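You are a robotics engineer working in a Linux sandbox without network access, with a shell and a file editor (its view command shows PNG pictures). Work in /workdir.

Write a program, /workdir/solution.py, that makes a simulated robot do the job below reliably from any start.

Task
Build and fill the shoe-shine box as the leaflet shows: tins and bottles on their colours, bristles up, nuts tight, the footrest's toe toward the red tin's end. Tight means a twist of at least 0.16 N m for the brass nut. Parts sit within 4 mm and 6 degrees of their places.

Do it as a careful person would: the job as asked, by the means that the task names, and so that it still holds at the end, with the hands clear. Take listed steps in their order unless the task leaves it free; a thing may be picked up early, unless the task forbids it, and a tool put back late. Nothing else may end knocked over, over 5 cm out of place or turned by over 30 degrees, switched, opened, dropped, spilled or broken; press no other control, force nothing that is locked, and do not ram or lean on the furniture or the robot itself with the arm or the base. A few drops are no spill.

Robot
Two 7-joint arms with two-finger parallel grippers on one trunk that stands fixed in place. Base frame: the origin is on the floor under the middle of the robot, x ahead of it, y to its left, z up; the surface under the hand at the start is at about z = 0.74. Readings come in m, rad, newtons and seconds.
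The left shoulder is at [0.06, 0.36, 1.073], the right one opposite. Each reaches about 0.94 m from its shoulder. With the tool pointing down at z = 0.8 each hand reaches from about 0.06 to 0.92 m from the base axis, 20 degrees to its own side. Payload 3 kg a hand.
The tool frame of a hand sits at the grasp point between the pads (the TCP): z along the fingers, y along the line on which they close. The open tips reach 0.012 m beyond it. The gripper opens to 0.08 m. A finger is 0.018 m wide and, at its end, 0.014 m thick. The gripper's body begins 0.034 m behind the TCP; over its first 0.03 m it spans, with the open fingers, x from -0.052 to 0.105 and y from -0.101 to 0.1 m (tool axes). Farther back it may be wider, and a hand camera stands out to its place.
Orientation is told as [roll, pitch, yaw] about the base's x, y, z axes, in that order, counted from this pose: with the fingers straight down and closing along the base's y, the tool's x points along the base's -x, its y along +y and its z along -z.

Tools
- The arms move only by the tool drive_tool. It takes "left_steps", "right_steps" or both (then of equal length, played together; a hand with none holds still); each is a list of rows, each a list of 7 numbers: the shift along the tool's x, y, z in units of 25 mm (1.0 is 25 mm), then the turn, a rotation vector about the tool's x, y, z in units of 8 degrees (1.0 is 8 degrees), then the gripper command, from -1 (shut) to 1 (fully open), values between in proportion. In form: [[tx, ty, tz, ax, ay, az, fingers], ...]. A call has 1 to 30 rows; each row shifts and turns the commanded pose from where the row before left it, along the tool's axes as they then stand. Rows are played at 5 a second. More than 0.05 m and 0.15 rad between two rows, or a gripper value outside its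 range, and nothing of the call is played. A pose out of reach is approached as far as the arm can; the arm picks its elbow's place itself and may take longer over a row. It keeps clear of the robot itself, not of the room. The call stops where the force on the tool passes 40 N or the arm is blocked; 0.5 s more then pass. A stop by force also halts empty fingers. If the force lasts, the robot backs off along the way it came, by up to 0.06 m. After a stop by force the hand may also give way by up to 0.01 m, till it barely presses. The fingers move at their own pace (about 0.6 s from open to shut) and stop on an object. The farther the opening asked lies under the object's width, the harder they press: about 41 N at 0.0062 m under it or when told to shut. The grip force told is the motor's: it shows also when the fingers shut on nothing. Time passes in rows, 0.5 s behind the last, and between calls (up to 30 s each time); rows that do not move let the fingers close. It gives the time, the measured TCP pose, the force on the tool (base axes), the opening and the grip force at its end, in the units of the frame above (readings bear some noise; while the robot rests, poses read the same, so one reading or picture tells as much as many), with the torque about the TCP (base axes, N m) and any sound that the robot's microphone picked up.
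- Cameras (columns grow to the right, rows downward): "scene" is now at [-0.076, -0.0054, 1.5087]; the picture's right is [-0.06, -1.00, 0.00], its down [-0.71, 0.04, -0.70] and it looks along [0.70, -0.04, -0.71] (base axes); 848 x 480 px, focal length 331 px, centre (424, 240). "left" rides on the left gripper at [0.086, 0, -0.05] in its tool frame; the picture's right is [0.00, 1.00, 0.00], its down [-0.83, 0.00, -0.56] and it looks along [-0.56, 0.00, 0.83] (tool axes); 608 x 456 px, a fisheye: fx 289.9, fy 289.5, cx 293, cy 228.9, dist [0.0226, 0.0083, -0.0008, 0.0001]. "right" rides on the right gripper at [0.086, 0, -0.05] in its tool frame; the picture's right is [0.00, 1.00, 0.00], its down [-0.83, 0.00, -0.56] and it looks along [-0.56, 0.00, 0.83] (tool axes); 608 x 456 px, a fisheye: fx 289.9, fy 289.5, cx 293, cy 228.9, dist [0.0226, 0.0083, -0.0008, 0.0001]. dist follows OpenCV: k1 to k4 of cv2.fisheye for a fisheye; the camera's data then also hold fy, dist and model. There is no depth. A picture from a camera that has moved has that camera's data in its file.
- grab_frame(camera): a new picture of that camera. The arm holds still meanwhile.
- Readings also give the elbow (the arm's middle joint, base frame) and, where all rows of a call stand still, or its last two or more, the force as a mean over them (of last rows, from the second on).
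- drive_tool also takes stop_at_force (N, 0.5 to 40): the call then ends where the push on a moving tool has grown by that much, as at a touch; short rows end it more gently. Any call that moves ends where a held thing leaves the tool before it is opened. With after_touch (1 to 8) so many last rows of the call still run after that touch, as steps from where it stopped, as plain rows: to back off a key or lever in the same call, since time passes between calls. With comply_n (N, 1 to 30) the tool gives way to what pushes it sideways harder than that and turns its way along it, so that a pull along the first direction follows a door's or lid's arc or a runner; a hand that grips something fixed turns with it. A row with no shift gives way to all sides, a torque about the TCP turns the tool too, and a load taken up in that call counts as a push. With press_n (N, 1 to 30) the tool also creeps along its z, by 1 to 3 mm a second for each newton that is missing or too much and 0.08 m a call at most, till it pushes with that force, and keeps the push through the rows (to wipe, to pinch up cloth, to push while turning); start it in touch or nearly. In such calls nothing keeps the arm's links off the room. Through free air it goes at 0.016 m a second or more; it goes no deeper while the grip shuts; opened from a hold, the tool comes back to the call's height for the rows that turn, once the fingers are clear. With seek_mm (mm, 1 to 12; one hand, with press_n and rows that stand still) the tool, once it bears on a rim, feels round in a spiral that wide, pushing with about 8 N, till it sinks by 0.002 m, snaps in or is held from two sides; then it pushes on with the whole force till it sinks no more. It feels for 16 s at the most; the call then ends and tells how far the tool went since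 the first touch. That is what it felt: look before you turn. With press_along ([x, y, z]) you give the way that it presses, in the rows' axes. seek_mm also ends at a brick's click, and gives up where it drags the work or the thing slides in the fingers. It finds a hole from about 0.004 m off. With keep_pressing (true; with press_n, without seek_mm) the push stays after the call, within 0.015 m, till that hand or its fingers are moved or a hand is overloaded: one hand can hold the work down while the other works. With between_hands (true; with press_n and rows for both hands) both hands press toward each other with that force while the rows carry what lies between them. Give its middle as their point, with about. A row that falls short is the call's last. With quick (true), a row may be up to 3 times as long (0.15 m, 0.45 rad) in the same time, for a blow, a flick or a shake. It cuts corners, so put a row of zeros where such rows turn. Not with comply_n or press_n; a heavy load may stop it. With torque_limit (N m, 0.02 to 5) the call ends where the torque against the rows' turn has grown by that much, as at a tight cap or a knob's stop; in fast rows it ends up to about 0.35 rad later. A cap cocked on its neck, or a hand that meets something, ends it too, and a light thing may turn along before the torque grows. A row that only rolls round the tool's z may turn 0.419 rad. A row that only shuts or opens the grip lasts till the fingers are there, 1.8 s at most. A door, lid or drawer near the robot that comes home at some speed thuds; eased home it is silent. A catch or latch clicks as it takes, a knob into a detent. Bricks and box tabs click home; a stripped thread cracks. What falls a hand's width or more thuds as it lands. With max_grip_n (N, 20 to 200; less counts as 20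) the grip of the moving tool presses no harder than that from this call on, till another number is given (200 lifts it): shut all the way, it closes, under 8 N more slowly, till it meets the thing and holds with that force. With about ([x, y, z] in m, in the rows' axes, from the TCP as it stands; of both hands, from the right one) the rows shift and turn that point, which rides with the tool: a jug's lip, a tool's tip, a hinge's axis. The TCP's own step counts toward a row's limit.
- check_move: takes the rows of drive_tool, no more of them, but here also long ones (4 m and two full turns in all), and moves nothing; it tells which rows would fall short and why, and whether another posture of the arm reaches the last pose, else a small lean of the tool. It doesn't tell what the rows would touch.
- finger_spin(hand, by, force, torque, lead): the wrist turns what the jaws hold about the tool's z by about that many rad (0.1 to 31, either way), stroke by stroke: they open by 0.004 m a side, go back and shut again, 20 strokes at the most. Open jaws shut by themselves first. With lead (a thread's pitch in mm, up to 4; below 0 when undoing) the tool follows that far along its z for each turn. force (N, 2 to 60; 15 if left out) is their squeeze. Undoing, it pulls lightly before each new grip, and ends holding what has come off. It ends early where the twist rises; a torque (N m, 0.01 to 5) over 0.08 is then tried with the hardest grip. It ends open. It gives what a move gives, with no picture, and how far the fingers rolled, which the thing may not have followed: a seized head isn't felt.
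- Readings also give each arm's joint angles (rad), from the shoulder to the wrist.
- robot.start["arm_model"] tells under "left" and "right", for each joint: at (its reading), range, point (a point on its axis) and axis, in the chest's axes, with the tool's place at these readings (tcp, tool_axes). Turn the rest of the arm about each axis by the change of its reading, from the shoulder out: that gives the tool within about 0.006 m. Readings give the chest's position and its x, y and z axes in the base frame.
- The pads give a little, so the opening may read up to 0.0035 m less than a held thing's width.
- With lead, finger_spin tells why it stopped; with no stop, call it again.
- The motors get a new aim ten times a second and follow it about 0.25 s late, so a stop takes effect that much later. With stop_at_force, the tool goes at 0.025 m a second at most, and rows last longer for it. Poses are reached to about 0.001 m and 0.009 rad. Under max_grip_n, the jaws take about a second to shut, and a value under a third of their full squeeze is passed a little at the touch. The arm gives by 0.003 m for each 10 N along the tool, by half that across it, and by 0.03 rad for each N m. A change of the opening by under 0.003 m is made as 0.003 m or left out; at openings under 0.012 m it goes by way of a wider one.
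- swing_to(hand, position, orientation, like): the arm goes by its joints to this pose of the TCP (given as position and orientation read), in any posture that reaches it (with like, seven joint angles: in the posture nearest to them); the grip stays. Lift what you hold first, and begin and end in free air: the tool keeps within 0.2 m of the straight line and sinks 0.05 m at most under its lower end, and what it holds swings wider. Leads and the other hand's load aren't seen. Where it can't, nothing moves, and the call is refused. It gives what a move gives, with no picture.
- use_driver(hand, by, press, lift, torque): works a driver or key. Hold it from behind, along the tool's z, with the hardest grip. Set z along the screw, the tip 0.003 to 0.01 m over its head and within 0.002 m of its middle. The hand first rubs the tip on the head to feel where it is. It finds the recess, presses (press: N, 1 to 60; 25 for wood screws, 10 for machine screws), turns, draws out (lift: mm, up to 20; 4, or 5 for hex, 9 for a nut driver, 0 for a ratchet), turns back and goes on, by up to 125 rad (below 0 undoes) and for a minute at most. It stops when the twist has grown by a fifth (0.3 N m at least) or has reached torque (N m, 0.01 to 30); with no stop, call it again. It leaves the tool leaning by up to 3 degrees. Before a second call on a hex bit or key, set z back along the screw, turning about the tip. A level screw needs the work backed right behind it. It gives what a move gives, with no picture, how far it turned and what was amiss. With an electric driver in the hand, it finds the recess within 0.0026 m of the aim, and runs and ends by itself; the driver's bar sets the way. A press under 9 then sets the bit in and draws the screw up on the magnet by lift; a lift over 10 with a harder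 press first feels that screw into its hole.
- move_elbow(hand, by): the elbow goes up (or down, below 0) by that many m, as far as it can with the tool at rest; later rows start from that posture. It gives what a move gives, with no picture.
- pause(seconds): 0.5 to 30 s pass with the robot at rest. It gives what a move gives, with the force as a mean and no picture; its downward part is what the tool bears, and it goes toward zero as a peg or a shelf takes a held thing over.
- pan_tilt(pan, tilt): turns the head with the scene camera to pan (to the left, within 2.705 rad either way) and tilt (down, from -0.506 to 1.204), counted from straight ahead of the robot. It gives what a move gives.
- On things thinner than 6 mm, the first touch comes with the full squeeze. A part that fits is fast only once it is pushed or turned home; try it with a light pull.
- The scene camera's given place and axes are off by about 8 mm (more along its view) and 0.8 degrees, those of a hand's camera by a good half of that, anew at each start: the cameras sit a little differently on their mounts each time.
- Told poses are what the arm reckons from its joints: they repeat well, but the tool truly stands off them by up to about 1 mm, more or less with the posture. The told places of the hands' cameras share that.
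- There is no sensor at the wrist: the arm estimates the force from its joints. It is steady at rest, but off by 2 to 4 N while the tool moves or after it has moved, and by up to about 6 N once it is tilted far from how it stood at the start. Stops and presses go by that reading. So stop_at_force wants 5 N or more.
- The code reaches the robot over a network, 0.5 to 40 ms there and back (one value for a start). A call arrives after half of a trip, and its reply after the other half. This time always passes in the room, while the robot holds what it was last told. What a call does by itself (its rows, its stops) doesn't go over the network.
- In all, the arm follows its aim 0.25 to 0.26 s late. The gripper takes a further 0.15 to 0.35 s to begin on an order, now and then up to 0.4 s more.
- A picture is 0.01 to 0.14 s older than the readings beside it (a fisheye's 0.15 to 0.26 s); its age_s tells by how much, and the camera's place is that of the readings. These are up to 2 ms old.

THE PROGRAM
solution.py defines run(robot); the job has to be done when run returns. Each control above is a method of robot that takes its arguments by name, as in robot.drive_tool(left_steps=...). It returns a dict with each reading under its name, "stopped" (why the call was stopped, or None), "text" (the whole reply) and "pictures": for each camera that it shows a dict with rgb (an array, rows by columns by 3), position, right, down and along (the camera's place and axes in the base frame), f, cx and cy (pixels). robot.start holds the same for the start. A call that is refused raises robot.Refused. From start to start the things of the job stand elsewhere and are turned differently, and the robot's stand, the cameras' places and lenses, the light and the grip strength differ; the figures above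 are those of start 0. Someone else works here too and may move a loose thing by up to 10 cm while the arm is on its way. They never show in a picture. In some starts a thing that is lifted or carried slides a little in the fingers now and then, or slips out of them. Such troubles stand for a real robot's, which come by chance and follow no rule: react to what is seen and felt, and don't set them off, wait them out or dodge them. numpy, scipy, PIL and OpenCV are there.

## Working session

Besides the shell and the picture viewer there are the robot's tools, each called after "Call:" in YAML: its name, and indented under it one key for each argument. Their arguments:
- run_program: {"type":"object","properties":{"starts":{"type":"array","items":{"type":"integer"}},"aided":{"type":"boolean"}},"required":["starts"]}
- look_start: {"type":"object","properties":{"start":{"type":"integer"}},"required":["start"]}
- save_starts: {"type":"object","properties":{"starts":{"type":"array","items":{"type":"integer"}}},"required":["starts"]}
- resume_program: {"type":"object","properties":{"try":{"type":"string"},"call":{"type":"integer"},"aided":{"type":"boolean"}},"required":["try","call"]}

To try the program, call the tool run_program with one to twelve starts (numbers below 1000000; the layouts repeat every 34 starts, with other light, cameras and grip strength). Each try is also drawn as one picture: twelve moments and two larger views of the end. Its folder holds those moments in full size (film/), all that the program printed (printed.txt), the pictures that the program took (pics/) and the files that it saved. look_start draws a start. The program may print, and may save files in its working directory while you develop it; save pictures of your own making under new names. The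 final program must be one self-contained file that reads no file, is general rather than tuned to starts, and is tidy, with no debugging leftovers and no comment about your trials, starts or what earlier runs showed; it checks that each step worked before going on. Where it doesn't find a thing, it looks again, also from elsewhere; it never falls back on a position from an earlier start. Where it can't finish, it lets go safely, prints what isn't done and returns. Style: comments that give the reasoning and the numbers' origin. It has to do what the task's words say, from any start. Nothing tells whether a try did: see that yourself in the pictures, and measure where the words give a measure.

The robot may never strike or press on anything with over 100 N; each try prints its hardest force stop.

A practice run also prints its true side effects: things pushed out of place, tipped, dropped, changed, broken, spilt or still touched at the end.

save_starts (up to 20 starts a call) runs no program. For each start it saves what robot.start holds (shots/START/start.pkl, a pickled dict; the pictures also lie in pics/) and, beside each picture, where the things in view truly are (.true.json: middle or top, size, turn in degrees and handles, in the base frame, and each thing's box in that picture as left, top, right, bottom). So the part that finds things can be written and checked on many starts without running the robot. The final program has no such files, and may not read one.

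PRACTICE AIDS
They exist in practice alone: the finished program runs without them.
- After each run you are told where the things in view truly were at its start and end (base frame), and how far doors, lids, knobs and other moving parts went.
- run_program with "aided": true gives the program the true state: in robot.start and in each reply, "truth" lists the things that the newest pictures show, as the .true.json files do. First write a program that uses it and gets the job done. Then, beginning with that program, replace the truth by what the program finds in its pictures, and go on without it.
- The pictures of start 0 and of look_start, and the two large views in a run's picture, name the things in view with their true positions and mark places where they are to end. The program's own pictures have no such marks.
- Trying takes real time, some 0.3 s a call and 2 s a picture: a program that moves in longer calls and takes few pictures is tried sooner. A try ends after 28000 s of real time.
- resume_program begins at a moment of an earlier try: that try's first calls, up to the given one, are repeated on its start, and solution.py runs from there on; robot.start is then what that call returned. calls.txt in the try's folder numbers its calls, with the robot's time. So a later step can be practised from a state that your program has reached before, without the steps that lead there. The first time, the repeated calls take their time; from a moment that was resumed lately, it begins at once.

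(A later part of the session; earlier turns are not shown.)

```bash
cd /workdir/dev; cat src/00_head.py src/10_geom.py src/20_shapes.py src/40_world.py
```

```text
import functools
import itertools

import cv2
import numpy as np
from scipy.ndimage import maximum_filter
from scipy.optimize import least_squares
from scipy.spatial import cKDTree
from scipy.spatial.transform import Rotation
# ---------------------------------------------------------------------------
# Poses are 4 x 4 matrices, lengths are metres unless they say mm.
# ---------------------------------------------------------------------------

MM = 0.001
DEG = np.pi / 180
UP = np.array([0.0, 0.0, 1.0])


def frame(position=(0, 0, 0), turn=(0, 0, 0)):
    """A pose from a position and a rotation vector."""
    T = np.eye(4)
    T[:3, :3] = cv2.Rodrigues(np.array(turn, float))[0]
    T[:3, 3] = position
    return T


def shift(x=0.0, y=0.0, z=0.0):
    return frame((x, y, z))


def turn(x=0.0, y=0.0, z=0.0):
    return frame(turn=(x, y, z))


def inverse(T):
    out = np.eye(4)
    out[:3, :3] = T[:3, :3].T
    out[:3, 3] = -T[:3, 3] @ T[:3, :3]
    return out


def carry(T, points):
    return np.asarray(points) @ T[:3, :3].T + T[:3, 3]


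def rotation_vector(T):
    return Rotation.from_matrix(T[:3, :3]).as_rotvec()


def nudged(T, move=(0, 0, 0), spin=(0, 0, 0), about=None):
    """T turned about a point (its own origin if none) and moved, both in the outer axes."""
    about = T[:3, 3] if about is None else np.asarray(about)
    return frame(about + move, spin) @ frame(-about) @ T


def between(A, B, share):
    """The pose that lies this share of the way from A to B."""
    return nudged(A, share * (B[:3, 3] - A[:3, 3]), share * rotation_vector(B @ inverse(A)))


def apart(A, B):
    """Distance and angle between two poses."""
    return np.linalg.norm(A[:3, 3] - B[:3, 3]), np.linalg.norm(rotation_vector(A @ inverse(B)))


def unit(v):
    return v / (np.linalg.norm(v, axis=-1, keepdims=True) + 1e-12)


def heading(v):
    return np.arctan2(v[1], v[0])


def tilt(T):
    """Angle between a thing's z axis and the vertical."""
    return np.arccos(np.clip(T[2, 2], -1, 1))


def wrapped(angle):
    return (angle + np.pi) % (2 * np.pi) - np.pi


# ---------------------------------------------------------------------------
# Shapes: every thing is a few convex solids. The same shape serves to find
# the thing in pictures, to tell what it hides and to keep the hands off it.
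# ---------------------------------------------------------------------------

EDGE_STEP = 3 * MM   # spacing of the points on edges, about 6 px in a close picture
SKIN_STEP = 5 * MM   # spacing of the points on faces, well under a finger's thickness


def spread(a, b, step):
    """Evenly spaced points between a and b, without the ends."""
    n = max(1, int(round(np.linalg.norm(b - a) / step)))
    return a + (b - a) * ((np.arange(n) + 0.5) / n)[:, None]


class Solid:
    """A convex body between two level outlines (mm, anticlockwise).

    rims tells whether the lower and the upper outline show as edges; they do not where the solid
    merges into another of the same colour. A solid that is not hiding only adds its edges: a
    painted disc, a hole's mouth or a low ring.
    """

    def __init__(self, low, high, z0, z1, colour=None, rims=(True, True), hiding=True):
        n = len(low)
        low = np.c_[low, np.full(n, z0)] * MM
        high = np.c_[high, np.full(n, z1)] * MM
        after = np.roll(np.arange(n), -1)
        sides = unit(np.cross(low[after] - low, high - low + UP * 1e-9))
        self.normals = np.vstack([sides, -UP, UP])
        self.offsets = np.r_[np.sum(sides * low, 1), -z0 * MM, z1 * MM]
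        self.corners = np.vstack([low, high])
        self.colour, self.hiding = colour, hiding

        lines = [(high[i], high[after[i]], i, n + 1, rims[1]) for i in range(n)]
        if z1 > z0:
            lines += [(low[i], low[after[i]], i, n, rims[0]) for i in range(n)]
            lines += [(low[i], high[i], (i - 1) % n, i, sides[i - 1] @ sides[i] < 0.75) for i in range(n)]
        # One row for each edge point: place, direction, the normals of its two faces, crease or not.
        self.edges = np.array([[*point, *unit(b - a), *self.normals[f if z1 > z0 else g], *self.normals[g], crease]
                               for a, b, f, g, crease in lines for point in spread(a, b, EDGE_STEP)])

        # One row for each skin point: place, normal.
        skin = []
        stride = max(1, int(SKIN_STEP / np.linalg.norm(low[after] - low, axis=1).max()))
        for i in range(0, n, stride):
            m = max(1, int(round(np.linalg.norm(low[after[i]] - low[i]) / SKIN_STEP)))
            for share in (np.arange(m) + 0.5) / m:
                ends = [ring[i] + share * (ring[after[i]] - ring[i]) for ring in (low, high)]
                skin += [[*point, *sides[i]] for point in spread(*ends, SKIN_STEP)]
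        for ring, normal in ((low, -UP), (high, UP)):
            (x0, y0, z), (x1, y1, _) = ring.min(0), ring.max(0)
            grid = np.array([[x, y, z] for x in spread(np.r_[x0], np.r_[x1], SKIN_STEP)[:, 0]
                             for y in spread(np.r_[y0], np.r_[y1], SKIN_STEP)[:, 0]])
            inside = (grid @ sides.T <= self.offsets[:n]).all(1)
            skin += [[*point, *normal] for point in grid[inside]]
        self.skin = np.array(skin)

    def depth(self, points):
        """How far the points lie inside (negative outside), by the nearest face."""
        return (self.offsets - points @ self.normals.T).min(-1)

    def hides(self, points, eye, grow):
        """Which of the points the solid, grown by so much, hides from the eye."""
        near = points @ self.normals.T - self.offsets - grow
        far = self.normals @ eye - self.offsets - grow
        with np.errstate(divide='ignore', invalid='ignore'):
            crossing = near / (near - far)
        enter = np.where(near > 0, np.where(far > 0, np.inf, crossing), 0).max(1)
        leave = np.where((near <= 0) & (far > 0), crossing, 1).min(1)
        return enter < leave


def circle(radius, x=0.0, y=0.0):
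    n = int(np.clip(4 * round(radius / 2), 16, 48))
    angles = np.arange(n) * 2 * np.pi / n
    # The polygon is given the circle's mean radius.
    return np.c_[np.cos(angles), np.sin(angles)] * radius * (1 + (np.pi / n) ** 2 / 3) + (x, y)


def oblong(x0, x1, y0, y1):
    (x0, x1), (y0, y1) = sorted((x0, x1)), sorted((y0, y1))
    return np.array([[x0, y0], [x1, y0], [x1, y1], [x0, y1]], float)


def block(x0, x1, y0, y1, z0, z1, colour=None, **more):
    outline = oblong(x0, x1, y0, y1)
    return Solid(outline, outline, z0, z1, colour, **more)


def rod(radius, z0, z1, colour=None, x=0.0, y=0.0, top=None, **more):
    outline = circle(radius, x, y)
    return Solid(outline, (outline - (x, y)) * (top or radius) / radius + (x, y), z0, z1, colour, **more)


def disc(radius, z, x=0.0, y=0.0, colour=None):
    return rod(radius, z, z, colour, x, y, hiding=False)


class Shape:
    def __init__(self, *solids):
        self.solids = solids
        self.bodies = [s for s in solids if s.hiding]
        self.edges = np.vstack([s.edges for s in solids])
        self.corners = np.vstack([s.corners for s in solids])
        self.low, self.high = self.corners.min(0), self.corners.max(0)
        self.centre = (self.low + self.high) / 2
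        self.radius = np.linalg.norm(self.corners - self.centre, axis=1).max()
        skin = np.vstack([s.skin for s in solids])
        colours = np.concatenate([[s.colour or ''] * len(s.skin) for s in solids])
        outside = self.depth(skin[:, :3] + 0.3 * MM * skin[:, 3:]) < 0
        self.skin, self.colours = skin[outside], colours[outside]
        self.points = np.vstack([self.skin[:, :3], self.corners])

    def depth(self, points):
        return np.max([s.depth(points) for s in self.bodies] + [np.full(points.shape[:-1], -1.0)], 0)

    def hides(self, points, eye, grow):
        hidden = np.zeros(len(points), bool)
        sight = points - eye
        for solid in self.bodies:
            # Only lines of sight that pass the solid's bounding ball need the full test.
            centre = solid.corners.mean(0)
            reach = np.linalg.norm(solid.corners - centre, axis=1).max() + 2 * abs(grow)
            share = np.clip(sight @ (centre - eye) / np.sum(sight * sight, 1), 0, 1)
            close = ~hidden & (np.linalg.norm(eye + share[:, None] * sight - centre, axis=1) < reach)
            if close.any():
                hidden[close] = solid.hides(points[close], eye, grow)
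        return hidden

    def outline(self, eye):
        """The edge points that the eye sees: places, directions, and which lie on a silhouette."""
        e = self.edges
        sight = unit(eye - e[:, :3])
        one, other = np.sum(e[:, 6:9] * sight, 1), np.sum(e[:, 9:12] * sight, 1)
        silhouette = (one > 0) != (other > 0)
        chosen = np.flatnonzero(silhouette | ((e[:, 12] > 0) & (one > 0) & (other > 0)))
        # Where a solid merges into the next, a line of sight just past its rim meets that one: no edge shows.
        aside = unit(np.cross(e[chosen, 3:6], sight[chosen]))
        aside *= np.sign(np.sum(aside * (e[chosen, 6:9] + e[chosen, 9:12]), 1))[:, None]
        chosen = chosen[(e[chosen, 12] > 0) | (self.depth(e[chosen, :3] + 0.3 * MM * aside - 1.5 * MM * sight[chosen]) < 0)]
        chosen = chosen[~self.hides(e[chosen, :3] + 0.6 * MM * sight[chosen], eye, -0.1 * MM)]
        return e[chosen, :3], e[chosen, 3:6], silhouette[chosen]

    def faces(self, eye):
        """The skin points that the eye sees squarely enough, and their colours."""
        sight = unit(eye - self.skin[:, :3])
        chosen = np.flatnonzero((np.sum(self.skin[:, 3:] * sight, 1) > 0.3) & (self.colours != ''))
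        chosen = chosen[~self.hides(self.skin[chosen, :3] + 0.6 * MM * sight[chosen], eye, -0.1 * MM)]
        return self.skin[chosen, :3], self.colours[chosen]
# ---------------------------------------------------------------------------
# The kit. All sizes are in mm and were measured in close pictures of the parts.
# A part's origin is the middle of the face that it stands on in the box.
# ---------------------------------------------------------------------------


def tin(colour):
    return Shape(rod(25, 0, 12, 'metal'), rod(25.75, 12, 21.5, colour), disc(20.5, 22.3))


def bottle(colour):
    return Shape(rod(13.8, 0, 52.5, colour), rod(13.8, 52.5, 60.5, colour, top=9.5, rims=(False, False)),
                 rod(10.8, 60.5, 76.7, 'black'))


def plank(length, thickness, height, colour, *more):
    return Shape(block(-length / 2, length / 2, -thickness / 2, thickness / 2, 0, height, colour), *more)


STUD_Y, STUD_TOP, END_HEIGHT, BRIDGE_HEIGHT, PEG_X, PEG_LENGTH = 128, 138, 110, 14, 30, 12
SOLE = np.array([(77.4, 7.7), (72.4, 16), (62.6, 19.1), (30.9, 26), (22, 25.8), (-70, 18.6), (-74, 11.8)])
SOLE = np.vstack([SOLE, SOLE[::-1] * (1, -1)])

SHAPES = {
    'black tin': tin('black'), 'brown tin': tin('brown'), 'red tin': tin('red'),
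    'blue bottle': bottle('blue'), 'white bottle': bottle('white'),
    'dauber': Shape(rod(10.8, 0, 8.5, 'felt'), rod(11, 8.5, 12.2, 'beech', rims=(True, False)),
                    rod(11, 12.2, 22.8, 'beech', top=7.2, rims=(False, False)),
                    rod(7.2, 22.8, 56.4, 'beech', top=7.8, rims=(False, True))),
    'brush': Shape(block(-41, 41, -13.6, 13.6, 0, 13.5, 'beech', rims=(True, False)),
                   Solid(oblong(-36.4, 36.4, -10.7, 10.7), oblong(-37.2, 37.2, -11.3, 11.3), 13.5, 32.4, 'black')),
    'nut': Shape(rod(8.4, 0, 5.5, 'brass'), rod(12.95, 5.5, 16, 'brass'), disc(2.8, 16)),
    'divider': plank(232.7, 5.7, 31, 'beech'),
    'side board': plank(229.3, 5.7, 42, 'walnut'),
    'end board': plank(132, 11.7, END_HEIGHT, 'walnut', rod(2.8, END_HEIGHT, STUD_TOP, 'steel')),
    'bridge': plank(286, 36, BRIDGE_HEIGHT, 'walnut', *[disc(radius, BRIDGE_HEIGHT, end * x) for end in (-1, 1)
                                                         for radius, x in ((3.4, STUD_Y), (4.1, PEG_X))]),
    # The toe points along x. The pegs reach below the origin, into the bridge.
    'footrest': Shape(rod(3.6, -PEG_LENGTH, 0, 'steel', PEG_X), rod(3.6, -PEG_LENGTH, 0, 'steel', -PEG_X),
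                      block(-37.2, 37.2, -7.5, 7.5, 0, 18.4, 'steel'), Solid(SOLE, SOLE, 18.4, 25.4, 'steel'),
                      block(-35.3, -30.8, -19.2, 19.2, 25.4, 33.4, 'steel')),
}

# The box's axes: origin in the middle of the base's top, y along the box, the tins' row at -x.
SEATS = {'black tin': (-37, 73), 'brown tin': (-37, 0), 'red tin': (-37, -73),
         'white bottle': (41, 88), 'blue bottle': (41, 42), 'dauber': (41, -1), 'brush': (37, -66.5)}
RING_HEIGHT, FRAME_HEIGHT, FORK_HEIGHT, POST_HEIGHT = 6.3, 7, 16, 42


def base_shape():
    solids = [block(-92.4, 92.4, -144.2, 144.2, -14, 0, 'walnut')]
    for name, paint, colour in (('black tin', 23, 'black'), ('brown tin', 23, 'brown'), ('red tin', 23, 'red'),
                                ('white bottle', 11, 'white'), ('blue bottle', 11, 'blue'), ('dauber', 8, 'felt')):
        x, y = SEATS[name]
        solids += [rod(paint + 7.4, 0, RING_HEIGHT, None, x, y, hiding=False), disc(paint + 5, RING_HEIGHT, x, y),
                   disc(paint, 0.6, x, y, colour)]
    x, y = SEATS['brush']
    for end in (-1, 1):
        solids += [block(x - 18, x + 18, y + end * 42.7, y + end * 45.3, 0, FRAME_HEIGHT),
                   block(-7.4, 7.4, end * 117.6, end * 120.8, 0, FORK_HEIGHT)]
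        for side in (-1, 1):
            solids += [block(x + side * 15.4, x + side * 18, y + end * 14.3, y + end * 42.7, 0, FRAME_HEIGHT),
                       block(side * 3.8, side * 7.4, end * 105.2, end * 117.6, 0, FORK_HEIGHT)]
            # A corner post, and the cheeks of its slots for a side board and an end board.
            solids += [block(side * x0, side * x1, end * y0, end * y1, 0, POST_HEIGHT) for x0, x1, y0, y1 in
                       ((67.1, 84.9, 117, 138.9), (67.1, 72.6, 109.1, 117), (79.4, 84.9, 109.1, 117),
                        (59.1, 67.1, 117, 121.4), (59.1, 67.1, 134.5, 138.9))]
    return Shape(*solids)


BASE = base_shape()

# Each material from shade over plain light to glare, as a camera gives it once its colours are
# scaled so that the work board reads BOARD_COLOUR. Shade is warm, as its light comes off the board.
BOARD_COLOUR = np.array([185, 150, 105])
COLOURS = {
    'black': [(30, 24, 18), (41, 31, 19), (56, 52, 47), (80, 73, 69), (112, 107, 100)],
    'brown': [(55, 28, 13), (102, 66, 43), (129, 73, 38), (149, 96, 68), (180, 140, 118), (235, 212, 200)],
    'red': [(88, 26, 19), (118, 43, 33), (150, 35, 28), (150, 55, 44), (174, 68, 62), (196, 120, 107), (240, 190, 185)],
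    'blue': [(43, 47, 55), (43, 53, 72), (50, 72, 112), (80, 103, 145), (119, 101, 77)],
    'white': [(94, 78, 55), (125, 108, 84), (164, 151, 131), (225, 220, 210)],
    'felt': [(75, 58, 36), (92, 84, 68), (130, 120, 102), (175, 165, 148)],
    'beech': [(70, 50, 28), (95, 66, 34), (130, 94, 54), (198, 154, 98), (205, 168, 120)],
    'walnut': [(50, 30, 17), (75, 43, 22), (110, 66, 42), (143, 92, 65), (160, 122, 102)],
    'brass': [(116, 75, 19), (150, 110, 35), (200, 160, 45), (184, 145, 69), (235, 220, 120)],
    'steel': [(87, 83, 79), (135, 124, 108), (147, 143, 137), (215, 212, 208)],
    'metal': [(78, 60, 37), (108, 84, 54), (90, 86, 80), (170, 165, 158)],
    'board': [(126, 99, 68), (160, 130, 92), (188, 151, 104), (204, 168, 121)],
    'table': [(114, 111, 105), (157, 155, 150), (175, 173, 168)],
}


def hand_blocks(opening):
    """The hand as blocks in the tool's axes (x0, x1, y0, y1, z0, z1), from the robot's description and pictures of it."""
    g = opening / 2 / MM
    finger = [(-9, 9, g, g + 14, -8, 12), (-10, 10, g + 2, g + 20, -18, -5), (-10.5, 10.5, g + 6, g + 26, -34, -14)]
    return np.array(finger + [(x0, x1, -y1, -y0, z0, z1) for x0, x1, y0, y1, z0, z1 in finger] + [
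        (-22, 22, -101, 101, -105, -34),     # body
        (-52, -22, -17, 17, -82, -42),       # plug
        (66, 107, -19, 19, -82, -43),        # camera
        (22, 82, -19, 19, -100, -66),        # its strut
        (-46, 95, -46, 46, -165, -105),      # last link with its nose
        (-50, 50, -50, 50, -260, -165)])     # wrist


@functools.cache
def hand_shape(millimetres, whole=False):
    """The hand at an opening: all of it, or the part that its own camera sees."""
    return Shape(*[block(*sides) for sides in hand_blocks(millimetres * MM)[:None if whole else 7]])
# ---------------------------------------------------------------------------
# What stands where
# ---------------------------------------------------------------------------

BOARD_Z, TABLE_Z = -14 * MM, -26 * MM   # the work board that the kit lies on, and the table
WORK_BOARD = Shape(block(-205, 134, -440, 440, -26, -14, 'beech'))
LEAFLET = Shape(Solid(oblong(0, 186, -210, 210), oblong(145, 148, -210, 210), 0, 265, 'white'))

# The racks are part of the work board. Each is given by the pose of the part that stands in it.
ALONG_Y = turn(z=90 * DEG)
RACKS = [(kind, shift(x * MM, y * MM, z * MM) @ ALONG_Y) for kind, x, y, z in (
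    ('divider', -165, 300, -14), ('side board', -115, 300, -14), ('side board', -65, 300, -14),
    ('end board', 5, 255, -14), ('end board', 90, 355, -14), ('bridge', -160, 0, -4))]
SOCKETS = shift(0, -340 * MM, 0) @ turn(z=-90 * DEG)
FITTINGS = Shape(
    *[block(x - 10, x + 10, y + end * reach - 7, y + end * reach + 7, -14, 2) for end in (-1, 1) for x, y, reach in
      ((-165, 300, 97), (-115, 300, 97), (-65, 300, 97), (5, 255, 50), (90, 355, 50))],
    *[block(-186, -134, end * 80 - 5, end * 80 + 5, -14, 4) for end in (-1, 1)],
    *[rod(8.5, -14, 0, None, 0, y) for y in (-310, -370)],
    *[rod(4, -14, -2, None, -165, y) for y in (-345, -400)])
BIN = Shape(block(20, 260, 470, 660, -26, 110))


def ground(points):
    """The height of the base, the work board or the table under each point."""
    x, y = points[..., 0], points[..., 1]
    on_base = (abs(x) < BASE.high[0]) & (abs(y) < BASE.high[1])
    on_board = (x > WORK_BOARD.low[0]) & (x < WORK_BOARD.high[0]) & (abs(y) < WORK_BOARD.high[1])
    return np.where(on_base, 0.0, np.where(on_board, BOARD_Z, TABLE_Z))


def rested(shape, pose):
    """The pose, raised if it sinks into the ground."""
    corners = carry(pose, shape.corners)
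    return shift(z=max(0.0, (ground(corners) - corners[:, 2]).max())) @ pose


class Thing:
    """A part or a fixture. pose is None while it is lost; place is where it sits in the box, once it does."""

    def __init__(self, kind, pose=None, shape=None):
        self.kind, self.pose, self.place = kind, pose, None
        self.shape = shape or SHAPES[kind]
        self.last_seen = self.last_place = None
        self.clear = True      # it looked as it should when it was found
        self.sure = False      # confirmed from close by and from several sides
        self.dropped = False   # it may have fallen, and so may lie any way up
        # Once in its place it is not doubted. A tin cannot topple out of its ring, and hardly shows in the box's shade.
        self.trusted = 'tin' in kind

    @property
    def centre(self):
        return carry(self.pose, self.shape.centre)

    def lose(self):
        self.last_seen, self.last_place = self.centre, self.place
        self.pose, self.place, self.sure = None, None, False


class Obstacles:
    """Points on everything that stands above the ground, and the tool poses at which something went wrong before."""

    def __init__(self, things, failures):
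        self.failures = failures
        points = np.vstack([carry(t.pose, t.shape.points) for t in things if t.pose is not None] +
                           [WORK_BOARD.edges[:, :3]])
        # The flat tops of base and board are left to ground(), which is exact and quicker.
        flat = (abs(points[:, 2] - ground(points)) < MM) & (abs(ground(points + 6 * MM) - ground(points - 6 * MM)) < MM)
        self.points = points[~flat & (points[:, 2] > TABLE_Z)].astype(np.float32)

    def clearance(self, pose, blocks, enough=12 * MM, standing=False):
        """The least distance, up to enough, between these blocks at a pose and anything else (but the ground, if they stand on it)."""
        corners = carry(pose, blocks[:, CORNERS])
        least = enough if standing else min(enough, (corners[..., 2] - ground(corners)).min())
        low, high = corners.min((0, 1)) - enough, corners.max((0, 1)) + enough
        near = self.points[self.points[:, 2] > low[2]]
        near = near[((near > low) & (near < high)).all(1)]
        return min(least, block_distance(carry(inverse(pose), near), blocks))


CORNERS = np.array([(x, y, z) for x in (0, 1) for y in (2, 3) for z in (4, 5)])


def block_distance(points, blocks):
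    if len(points) == 0:
        return np.inf
    outside = [np.maximum(blocks[:, 2 * k, None] - points[:, k], points[:, k] - blocks[:, 2 * k + 1, None]) for k in range(3)]
    return np.maximum(np.maximum(outside[0], outside[1]), outside[2]).min()


def blocks_apart(one, other, pose):
    """The least gap between two sets of blocks, the other at this pose in the axes of the one."""

    def gaps(fixed, moved, pose):
        corners = carry(pose, moved[:, CORNERS])
        return np.maximum(fixed[:, None, ::2] - corners.max(1), corners.min(1) - fixed[:, None, 1::2]).max(-1)

    return np.maximum(gaps(one, other, pose), gaps(other, one, inverse(pose)).T).min()


def padded_hand(opening):
    """The hand's blocks in metres. Parts far from the fingers stray more when the hand is a little turned."""
    pads = np.array([0.5] * 6 + [3, 3, 4, 4, 8, 12])
    return (hand_blocks(opening) + pads[:, None] * (-1, 1, -1, 1, -1, 1)) * MM


def bounding_block(shape):
    return np.stack([shape.low, shape.high], 1).reshape(1, 6)
```

```bash
cd /workdir/dev; cat src/47_scene.py src/65_places.py
```

```text
# ---------------------------------------------------------------------------
# The scene: what the pictures have shown of every part
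# ---------------------------------------------------------------------------

# Likeness from which a part counts as plainly seen and as found, and under which it is in doubt and gone.
CLEAR, FOUND, DOUBTFUL, GONE = 0.5, 0.36, 0.2, 0.08

# How a part may lie about, as turns about its x axis in degrees: upright, over the work board's
# edge or against the leaflet, on its side, upside down. The footrest tips over its row of pegs.
# The rarer a stance is, the more it has to beat the others by in likeness.
LEANS = {'tin': {0: 0, 22: 0.02, 90: 0.2, 180: 0.28}, 'nut': {0: 0, 24: 0.04, 90: 0.1, 180: 0.1},
         'bottle': {0: 0, 32: 0.03, 55: 0.03, 90: 0}, 'dauber': {0: 0, 40: 0.03, 70: 0.03, 94: 0},
         'brush': {0: 0, 22: 0.03, 90: 0.08, 180: 0.1}, 'footrest': {0: 0, 52: 0, -52: 0, 180: 0.08},
         'bridge': {0: 0, 90: 0.05}, 'divider': {0: 0, 45: 0.05, 90: 0}, 'board': {0: 0, 45: 0.05, 90: 0}}


def is_round(kind):
    return kind.split()[-1] in ('tin', 'bottle', 'dauber', 'nut')


def is_long(kind):
    return SHAPES[kind].radius > 60 * MM


def around(point, reach):
    return point[0] - reach, point[0] + reach, point[1] - reach, point[1] + reach


def within(point, region):
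    return region[0] < point[0] < region[1] and region[2] < point[1] < region[3]


def is_level(pose):
    return tilt(pose) < 2 * DEG


class Scene:
    def __init__(self):
        self.base = Thing('base', np.eye(4), BASE)
        self.leaflet = Thing('leaflet', None, LEAFLET)
        self.fixtures = [self.base, self.leaflet, Thing('fittings', np.eye(4), FITTINGS), Thing('bin', np.eye(4), BIN)]
        self.things = [Thing(kind) for kind in (*SEATS, 'nut', 'nut', 'footrest')] + [Thing(*rack) for rack in RACKS]
        self.steps = leaflet_steps()
        self.places = [place for step in self.steps for place in step]
        self.failures = []

    def obstacles(self, *without):
        return Obstacles([t for t in self.fixtures + self.things if t not in without], self.failures)

    def others(self, *without):
        """What may hide a part."""
        return [(t.shape, t.pose) for t in [self.base, *self.things] if t.pose is not None and t not in without]

    @property
    def lost(self):
        return [t for t in self.things if t.pose is None]

    def find_leaflet(self, views):
        """The leaflet stands behind the box, facing the robot. Returns whether it was found."""

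        def best(poses):
            return max([fitted(views, LEAFLET, pose, (3, 6, 1, 0.1, 0.1, 1), self.others()) for pose in poses],
                       key=lambda found: found[1], default=(None, 0))

        stances = stances_of(LEAFLET, np.eye(4), np.arange(-14, 15) * DEG)
        pose, support = best(sweep(views, LEAFLET, stances, (0.21, 0.33, -0.09, 0.09), lambda points: [TABLE_Z], 8))
        if pose is not None:
            # Its long foot fixes all but the place along that line, which only its two sides show.
            pose, support = best([pose @ shift(y=y) for y in np.arange(-0.24, 0.24, 10 * MM)])
        self.leaflet.pose = pose
        return support > 0.4

    def base_in(self, views):
        """The base's pose as the views show it, or None. It is loose and slides under a few newtons."""
        old = self.base.pose
        level = frame(old[:3, 3] * (1, 1, 0), (0, 0, heading(old[:, 0])))
        pose, support = tracked(views, BASE, [level], (1, 1, 0.7, 0.12, 0.12, 0.2), (4, 4, 0.7, 0.12, 0.12, 1), self.others(self.base))
        return pose if support > 0.2 else None

    def track_base(self, views):
        """Moves the base, with all that is in it, to where the views show it. Returns whether they do."""
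        pose = self.base_in(views)
        if pose is not None:
            for thing in self.things:
                if thing.place:
                    thing.pose = pose @ inverse(self.base.pose) @ thing.pose
            self.base.pose = pose
        return pose is not None

    def fit_held(self, thing, tool, views):
        """Corrects the pose of a thing between the pads, by the hand's own view and, if there is one, one from the side.

        It can only slide and swing in the plane of the pads, the tool's x-z plane. Returns how well it then shows.
        """
        others, shape, start = self.others(thing), thing.shape, thing.pose

        def rarity(slide, swing):
            # As a rule it has stayed put. If not, it has mostly slid downward.
            return 0.02 * np.linalg.norm(slide * (1, 1, 0.3), axis=-1) / MM + min(0.01 * abs(swing) / DEG, 0.06)

        slides = np.array([(x, 0, z) for x in range(-16, 17) for z in range(-16, 17)]) * MM @ tool[:3, :3].T
        slides = slides[np.linalg.norm(slides + 5 * MM * UP, axis=1) < 11.5 * MM]
        # From one swing to the next, the thing's far end moves by about 1.5 mm.
        count = round(30 * DEG / np.clip(1.5 * MM / shape.radius, 1.2 * DEG, 4 * DEG))
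        rough = []
        for swing in np.arange(-count, count + 1) * 30 * DEG / count:
            pose = tool @ turn(y=swing) @ inverse(tool) @ start
            scores = shifted_scores(views, shape, pose, slides) - 0.2 * rarity(slides, 3 * swing)
            rough += [(scores[k], swing, frame(slides[k]) @ pose) for k in np.argsort(-scores)[:30]]
        rough.sort(key=lambda guess: -guess[0])
        guesses = distinct(shape.corners, [start] + [pose for _, swing, pose in rough if swing == 0], 4, 2.5 * MM)
        guesses = distinct(shape.corners, guesses + [pose for _, _, pose in rough], 7, 2.5 * MM)
        found = []
        for guess in guesses:
            pose, support = fitted(views, shape, guess, (1.2, 0.4, 1.2, 0.4, 0.7, 0.6, 3), others, False, tool)
            change, score = inverse(tool) @ pose @ inverse(start) @ tool, 0.6 * likeness(views, shape, pose, others)[0] + 0.4 * support
            found.append((score - rarity(tool[:3, :3] @ change[:3, 3], rotation_vector(change)[1]), score, pose))
        _, score, thing.pose = max(found, key=lambda entry: entry[0])
        return score

    def refit(self, thing, views, wide=False):
        """Corrects a part's pose by the views. Returns its likeness, or None if they show too little of it."""
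        others, guesses = self.others(thing), [thing.pose]
        if thing.place:
            spreads = (1.2, 1.2, 1, 0.7, 0.7, 0.7)
            if thing.kind == 'nut' and not thing.place.tight:
                guesses = [shift(z=height * MM) @ thing.place.goal(self) for height in (0, 3, 6)]
        else:
            spreads = (3, 3, 0.7, 0.3, 0.3, 2) if is_level(thing.pose) else (3, 3, 2, 4, 4, 4)
        poses = [fitted(views, thing.shape, guess, spreads, others, wide)[0] for guess in guesses]
        (score, shown), pose = max([(likeness(views, thing.shape, pose, others), pose) for pose in poses], key=lambda found: found[0])
        if shown < 0.4:
            return None
        if is_round(thing.kind):
            # No picture tells a round part's roll, so it keeps the one that its grasp was planned for.
            pose = pose @ turn(z=-heading((inverse(thing.pose) @ pose)[:2, 0]))
        if score > DOUBTFUL:
            thing.pose = rested(thing.shape, pose)
        return score

    def seems_gone(self, thing, views, least_shown):
        """Whether a part that was felt and seen to sit in its place is plainly not there."""
        score, shown = likeness(views, thing.shape, thing.pose, self.others(thing))
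        return score < GONE and shown > least_shown and not thing.trusted

    def misfit(self, shape, pose, without):
        """How far (m) a pose is from one in which a part could rest: sunk into something, afloat, or about to topple."""
        points, centre = carry(pose, shape.points), carry(pose, shape.centre)
        inner = carry(pose, shape.skin[:, :3] - 1.5 * MM * shape.skin[:, 3:])
        touch = ground(points) - points[:, 2]
        depth = touch.max()
        for other in self.fixtures + self.things:
            if other.pose is not None and other is not without:
                if np.linalg.norm(other.centre - centre) < shape.radius + other.shape.radius:
                    back = inverse(other.pose)
                    into = other.shape.depth(carry(back, points))
                    touch = np.maximum(touch, into)
                    # Pins, sockets and racks reach into the parts that they hold. Two like parts at
                    # one pose only touch with their skins, so the room that they share counts too.
                    if other.kind != 'fittings':
                        depth = max(depth, into.max(), 50 * MM * np.mean(other.shape.depth(carry(back, inner)) > 0) - 5 * MM)
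        # Its middle has to lie over the points on which it bears, or nearly does.
        bearing = cv2.convexHull(np.float32(points[touch > min(touch.max(), 0) - 3.5 * MM, :2] / MM))
        overhang = -cv2.pointPolygonTest(bearing, tuple(centre[:2] / MM), True) * MM
        return max(depth, -touch.max(), min(overhang, 8 * MM))

    def sightings(self, thing, views, region):
        """Poses in a region that look like this part, each with the rarity of its stance."""
        shape, others = thing.shape, self.others(thing)
        # What falls into the filled box comes to lie on the parts there.
        heaps = [0.012, 0.024, 0.036, 0.048] if any(t.place for t in self.things) else []
        heaps += [t.pose[2, 3] + BRIDGE_HEIGHT * MM for t in self.things if t.place and t.kind == 'bridge']
        # Holders keep a part at heights that the sweep does not try.
        held = [pose for kind, pose in RACKS if kind == thing.kind] + [
            shift(z=share * place.mouth) @ place.goal(self) for place in self.places for share in (0, 0.5) if place.kind == thing.kind]

        def levels(points):
            heights = np.unique(ground(points))
            return [*heights, *heaps] if heights.max() == 0 else heights

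        for lean, rarity in LEANS[thing.kind.split()[-1]].items():
            # The far end of a part moves by 7 mm from one stance to the next.
            radius = shape.radius * (abs(np.sin(lean * DEG)) if is_round(thing.kind) else 1)
            yaws = np.linspace(0, 2 * np.pi, max(1, int(2 * np.pi * radius / (7 * MM))), endpoint=False)
            poses = sweep(views, shape, stances_of(shape, turn(x=lean * DEG), yaws), region, levels, 4)
            for pose in poses + held * (lean == 0):
                spreads = (3, 3, 3, 7, 7, 4) if lean else (3, 3, 1.2, 0.3, 0.3, 4)
                pose = fitted(views, shape, pose, spreads, others)[0]
                # That a part has left its place takes plain proof.
                strayed = thing.last_place and apart(pose, thing.last_place.goal(self))[0] > 5 * MM
                yield pose, rarity * (0.2 if thing.dropped else 1) + 0.1 * bool(strayed)

    def search(self, things, views, region):
        """Gives lost parts the poses that explain the views best, the clearest first."""

        def merit(thing, pose, rarity):
            score, shown = likeness(views, thing.shape, pose, self.others(thing))
            # Up to 3 mm of misfit are within the errors. One view alone does not tell a part's height.
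            return score - rarity - 0.04 * max(self.misfit(thing.shape, pose, thing) / MM - 3, 0) - 0.3 * max(1.5 - shown, 0)

        poses = {}
        for thing in things:
            if thing.kind not in poses:
                poses[thing.kind] = list(self.sightings(thing, views, region))
        queue = [[merit(thing, *found), thing, *found] for thing in things for found in poses[thing.kind]]
        while queue := sorted((entry for entry in queue if entry[1].pose is None and entry[0] > FOUND), key=lambda entry: -entry[0]):
            score, thing, pose, rarity = queue[0]
            # Parts found meanwhile may have taken its room.
            queue[0][0] = merit(thing, pose, rarity)
            if queue[0][0] > score - 0.01:
                thing.pose, thing.clear = rested(thing.shape, pose), score > CLEAR

    def update(self, views, region):
        """Checks what is known of a region against the views, and searches it for what is missing."""
        self.track_base(views)
        unclear = []
        for thing in self.things:
            if thing.pose is None or not within(thing.centre, region):
                continue
            if thing.place and thing.sure:
                if self.seems_gone(thing, views, 1.2):
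                    thing.lose()
                continue
            score = self.refit(thing, views, wide=not thing.place)
            if score is not None and score < (GONE if thing.place else CLEAR):
                unclear += [(thing, thing.pose)] * bool(score > DOUBTFUL)
                thing.lose()
        self.search(self.lost, views, region)
        for thing, pose in unclear:
            if thing.pose is None and self.misfit(thing.shape, pose, thing) < 5 * MM:
                thing.pose = pose
        self.take_stock()

    def take_stock(self):
        """Notes which parts sit in their places."""
        for place in self.places:
            sitting = [t for t in self.things if t.kind == place.kind and t.pose is not None and place.holds(self, t)]
            for thing in self.things:
                if thing.place is place or thing in sitting[:1]:
                    thing.place = place if thing in sitting[:1] else None
# ---------------------------------------------------------------------------
# The leaflet's steps
# ---------------------------------------------------------------------------


class Place:
    """Where a part belongs. mouth is the height over its seat at which the part first meets its holder."""

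    def __init__(self, kind, x, y, z, yaw, mouth):
        self.kind, self.mouth = kind, mouth * MM
        self.seat = shift(x * MM, y * MM, z * MM) @ turn(z=yaw * DEG)
        self.tries = 0
        self.tight = False

    def filler(self, scene):
        return next((thing for thing in scene.things if thing.place is self), None)

    def is_done(self, scene):
        return self.filler(scene) is not None and (self.tight or self.kind != 'nut')

    def goal(self, scene):
        """The part's pose there. Boards have about 1 mm of play, so what goes on them follows them as they stand."""
        nominal = scene.base.pose @ self.seat
        placed = [t for t in scene.things if t.place]
        studs = [carry(t.pose, (0, 0, STUD_TOP * MM)) for t in placed if t.kind == 'end board']
        bridges = [t.pose for t in placed if t.kind == 'bridge']
        if self.kind == 'bridge' and len(studs) == 2:
            middle, along = np.mean(studs, 0), studs[0] - studs[1]
        elif self.kind == 'nut' and len(studs) == 2:
            middle, along = min(studs, key=lambda stud: np.linalg.norm(stud - nominal[:3, 3])), nominal[:3, 0]
        elif self.kind == 'footrest' and bridges:
            middle, along = bridges[0][:3, 3], bridges[0][:3, 0]
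        else:
            return nominal
        return frame((*middle[:2], nominal[2, 3]), (0, 0, heading(along * np.sign(along @ nominal[:3, 0]))))

    def holds(self, scene, thing):
        """Whether a part sits here. The holders keep a seated part within 3 mm; the job allows 4 mm and 6 degrees."""
        off = inverse(self.goal(scene)) @ thing.pose
        if self.kind == 'nut' and not self.tight:
            # A nut is in place as soon as it is on its stud, however far up.
            off[2, 3] -= np.clip(off[2, 3], 0, self.mouth - 4 * MM)
        skew = tilt(off) if is_round(self.kind) else min(apart(off @ like, np.eye(4))[1] for like in SYMMETRIES[self.kind])
        return np.linalg.norm(off[:3, 3]) < 3.8 * MM and skew < 5 * DEG


def leaflet_steps():
    """The places, step by step. Within a step the order is free; the far side comes first, while it is easy to reach."""

    def seats(*kinds):
        return [Place(kind, *SEATS[kind], 0, 90, FRAME_HEIGHT) for kind in kinds]

    deck = END_HEIGHT + BRIDGE_HEIGHT
    return [seats('red tin', 'brown tin', 'black tin'),
            seats('brush', 'dauber', 'blue bottle', 'white bottle'),
            [Place('divider', 0, 0, 0, 90, FORK_HEIGHT)],
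            [Place('side board', x, 0, 0, 90, POST_HEIGHT) for x in (76, -76)],
            [Place('end board', 0, y, 0, 0, POST_HEIGHT) for y in (-STUD_Y, STUD_Y)],
            [Place('bridge', 0, 0, END_HEIGHT, 90, STUD_TOP - END_HEIGHT)],
            [Place('nut', 0, y, deck, 0, STUD_TOP - deck) for y in (-STUD_Y, STUD_Y)],
            # The toe points to the red tin's end.
            [Place('footrest', 0, 0, deck, 90 * np.sign(SEATS['red tin'][1]), PEG_LENGTH)]]


def choose_leg(arms, scene, places):
    """The next carry toward filling one of these places: (place, thing, leg)."""
    for place in places:
        goal = place.goal(scene)
        parts = [t for t in scene.things if t.kind == place.kind and not t.place and t.pose is not None]
        plans = [(t, plan_carry(arms, scene.obstacles(t), t, place, goal)) for t in parts]
        plans = [(t, leg) for t, leg in plans if leg]
        if plans:
            return place, *min(plans, key=lambda plan: plan[1].cost + 4 * (plan[1].place is None))
    # Hemmed in or in the way: a loose neighbour that bars the hand is put aside first.
    loose = [t for t in scene.things if not t.place and t.pose is not None]
    for place, thing, other in itertools.product(places, loose, loose):
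        goal = place.goal(scene)
        near = min(np.linalg.norm(other.centre - point) for point in (thing.centre, goal[:3, 3])) < other.shape.radius + 0.13
        if thing.kind == place.kind and other is not thing and near and plan_carry(
                arms, scene.obstacles(thing, other), thing, place, goal):
            obstacles = scene.obstacles(other)
            start = Station(arms, obstacles, other.kind, other.pose)
            for pose in resting_poses(obstacles, other, other.pose, False)[::-1]:
                if apart(pose, other.pose)[0] > 30 * MM and (leg := plan_leg(start, Station(arms, obstacles, other.kind, pose))):
                    return place, other, leg
    return places[0], None, None
```

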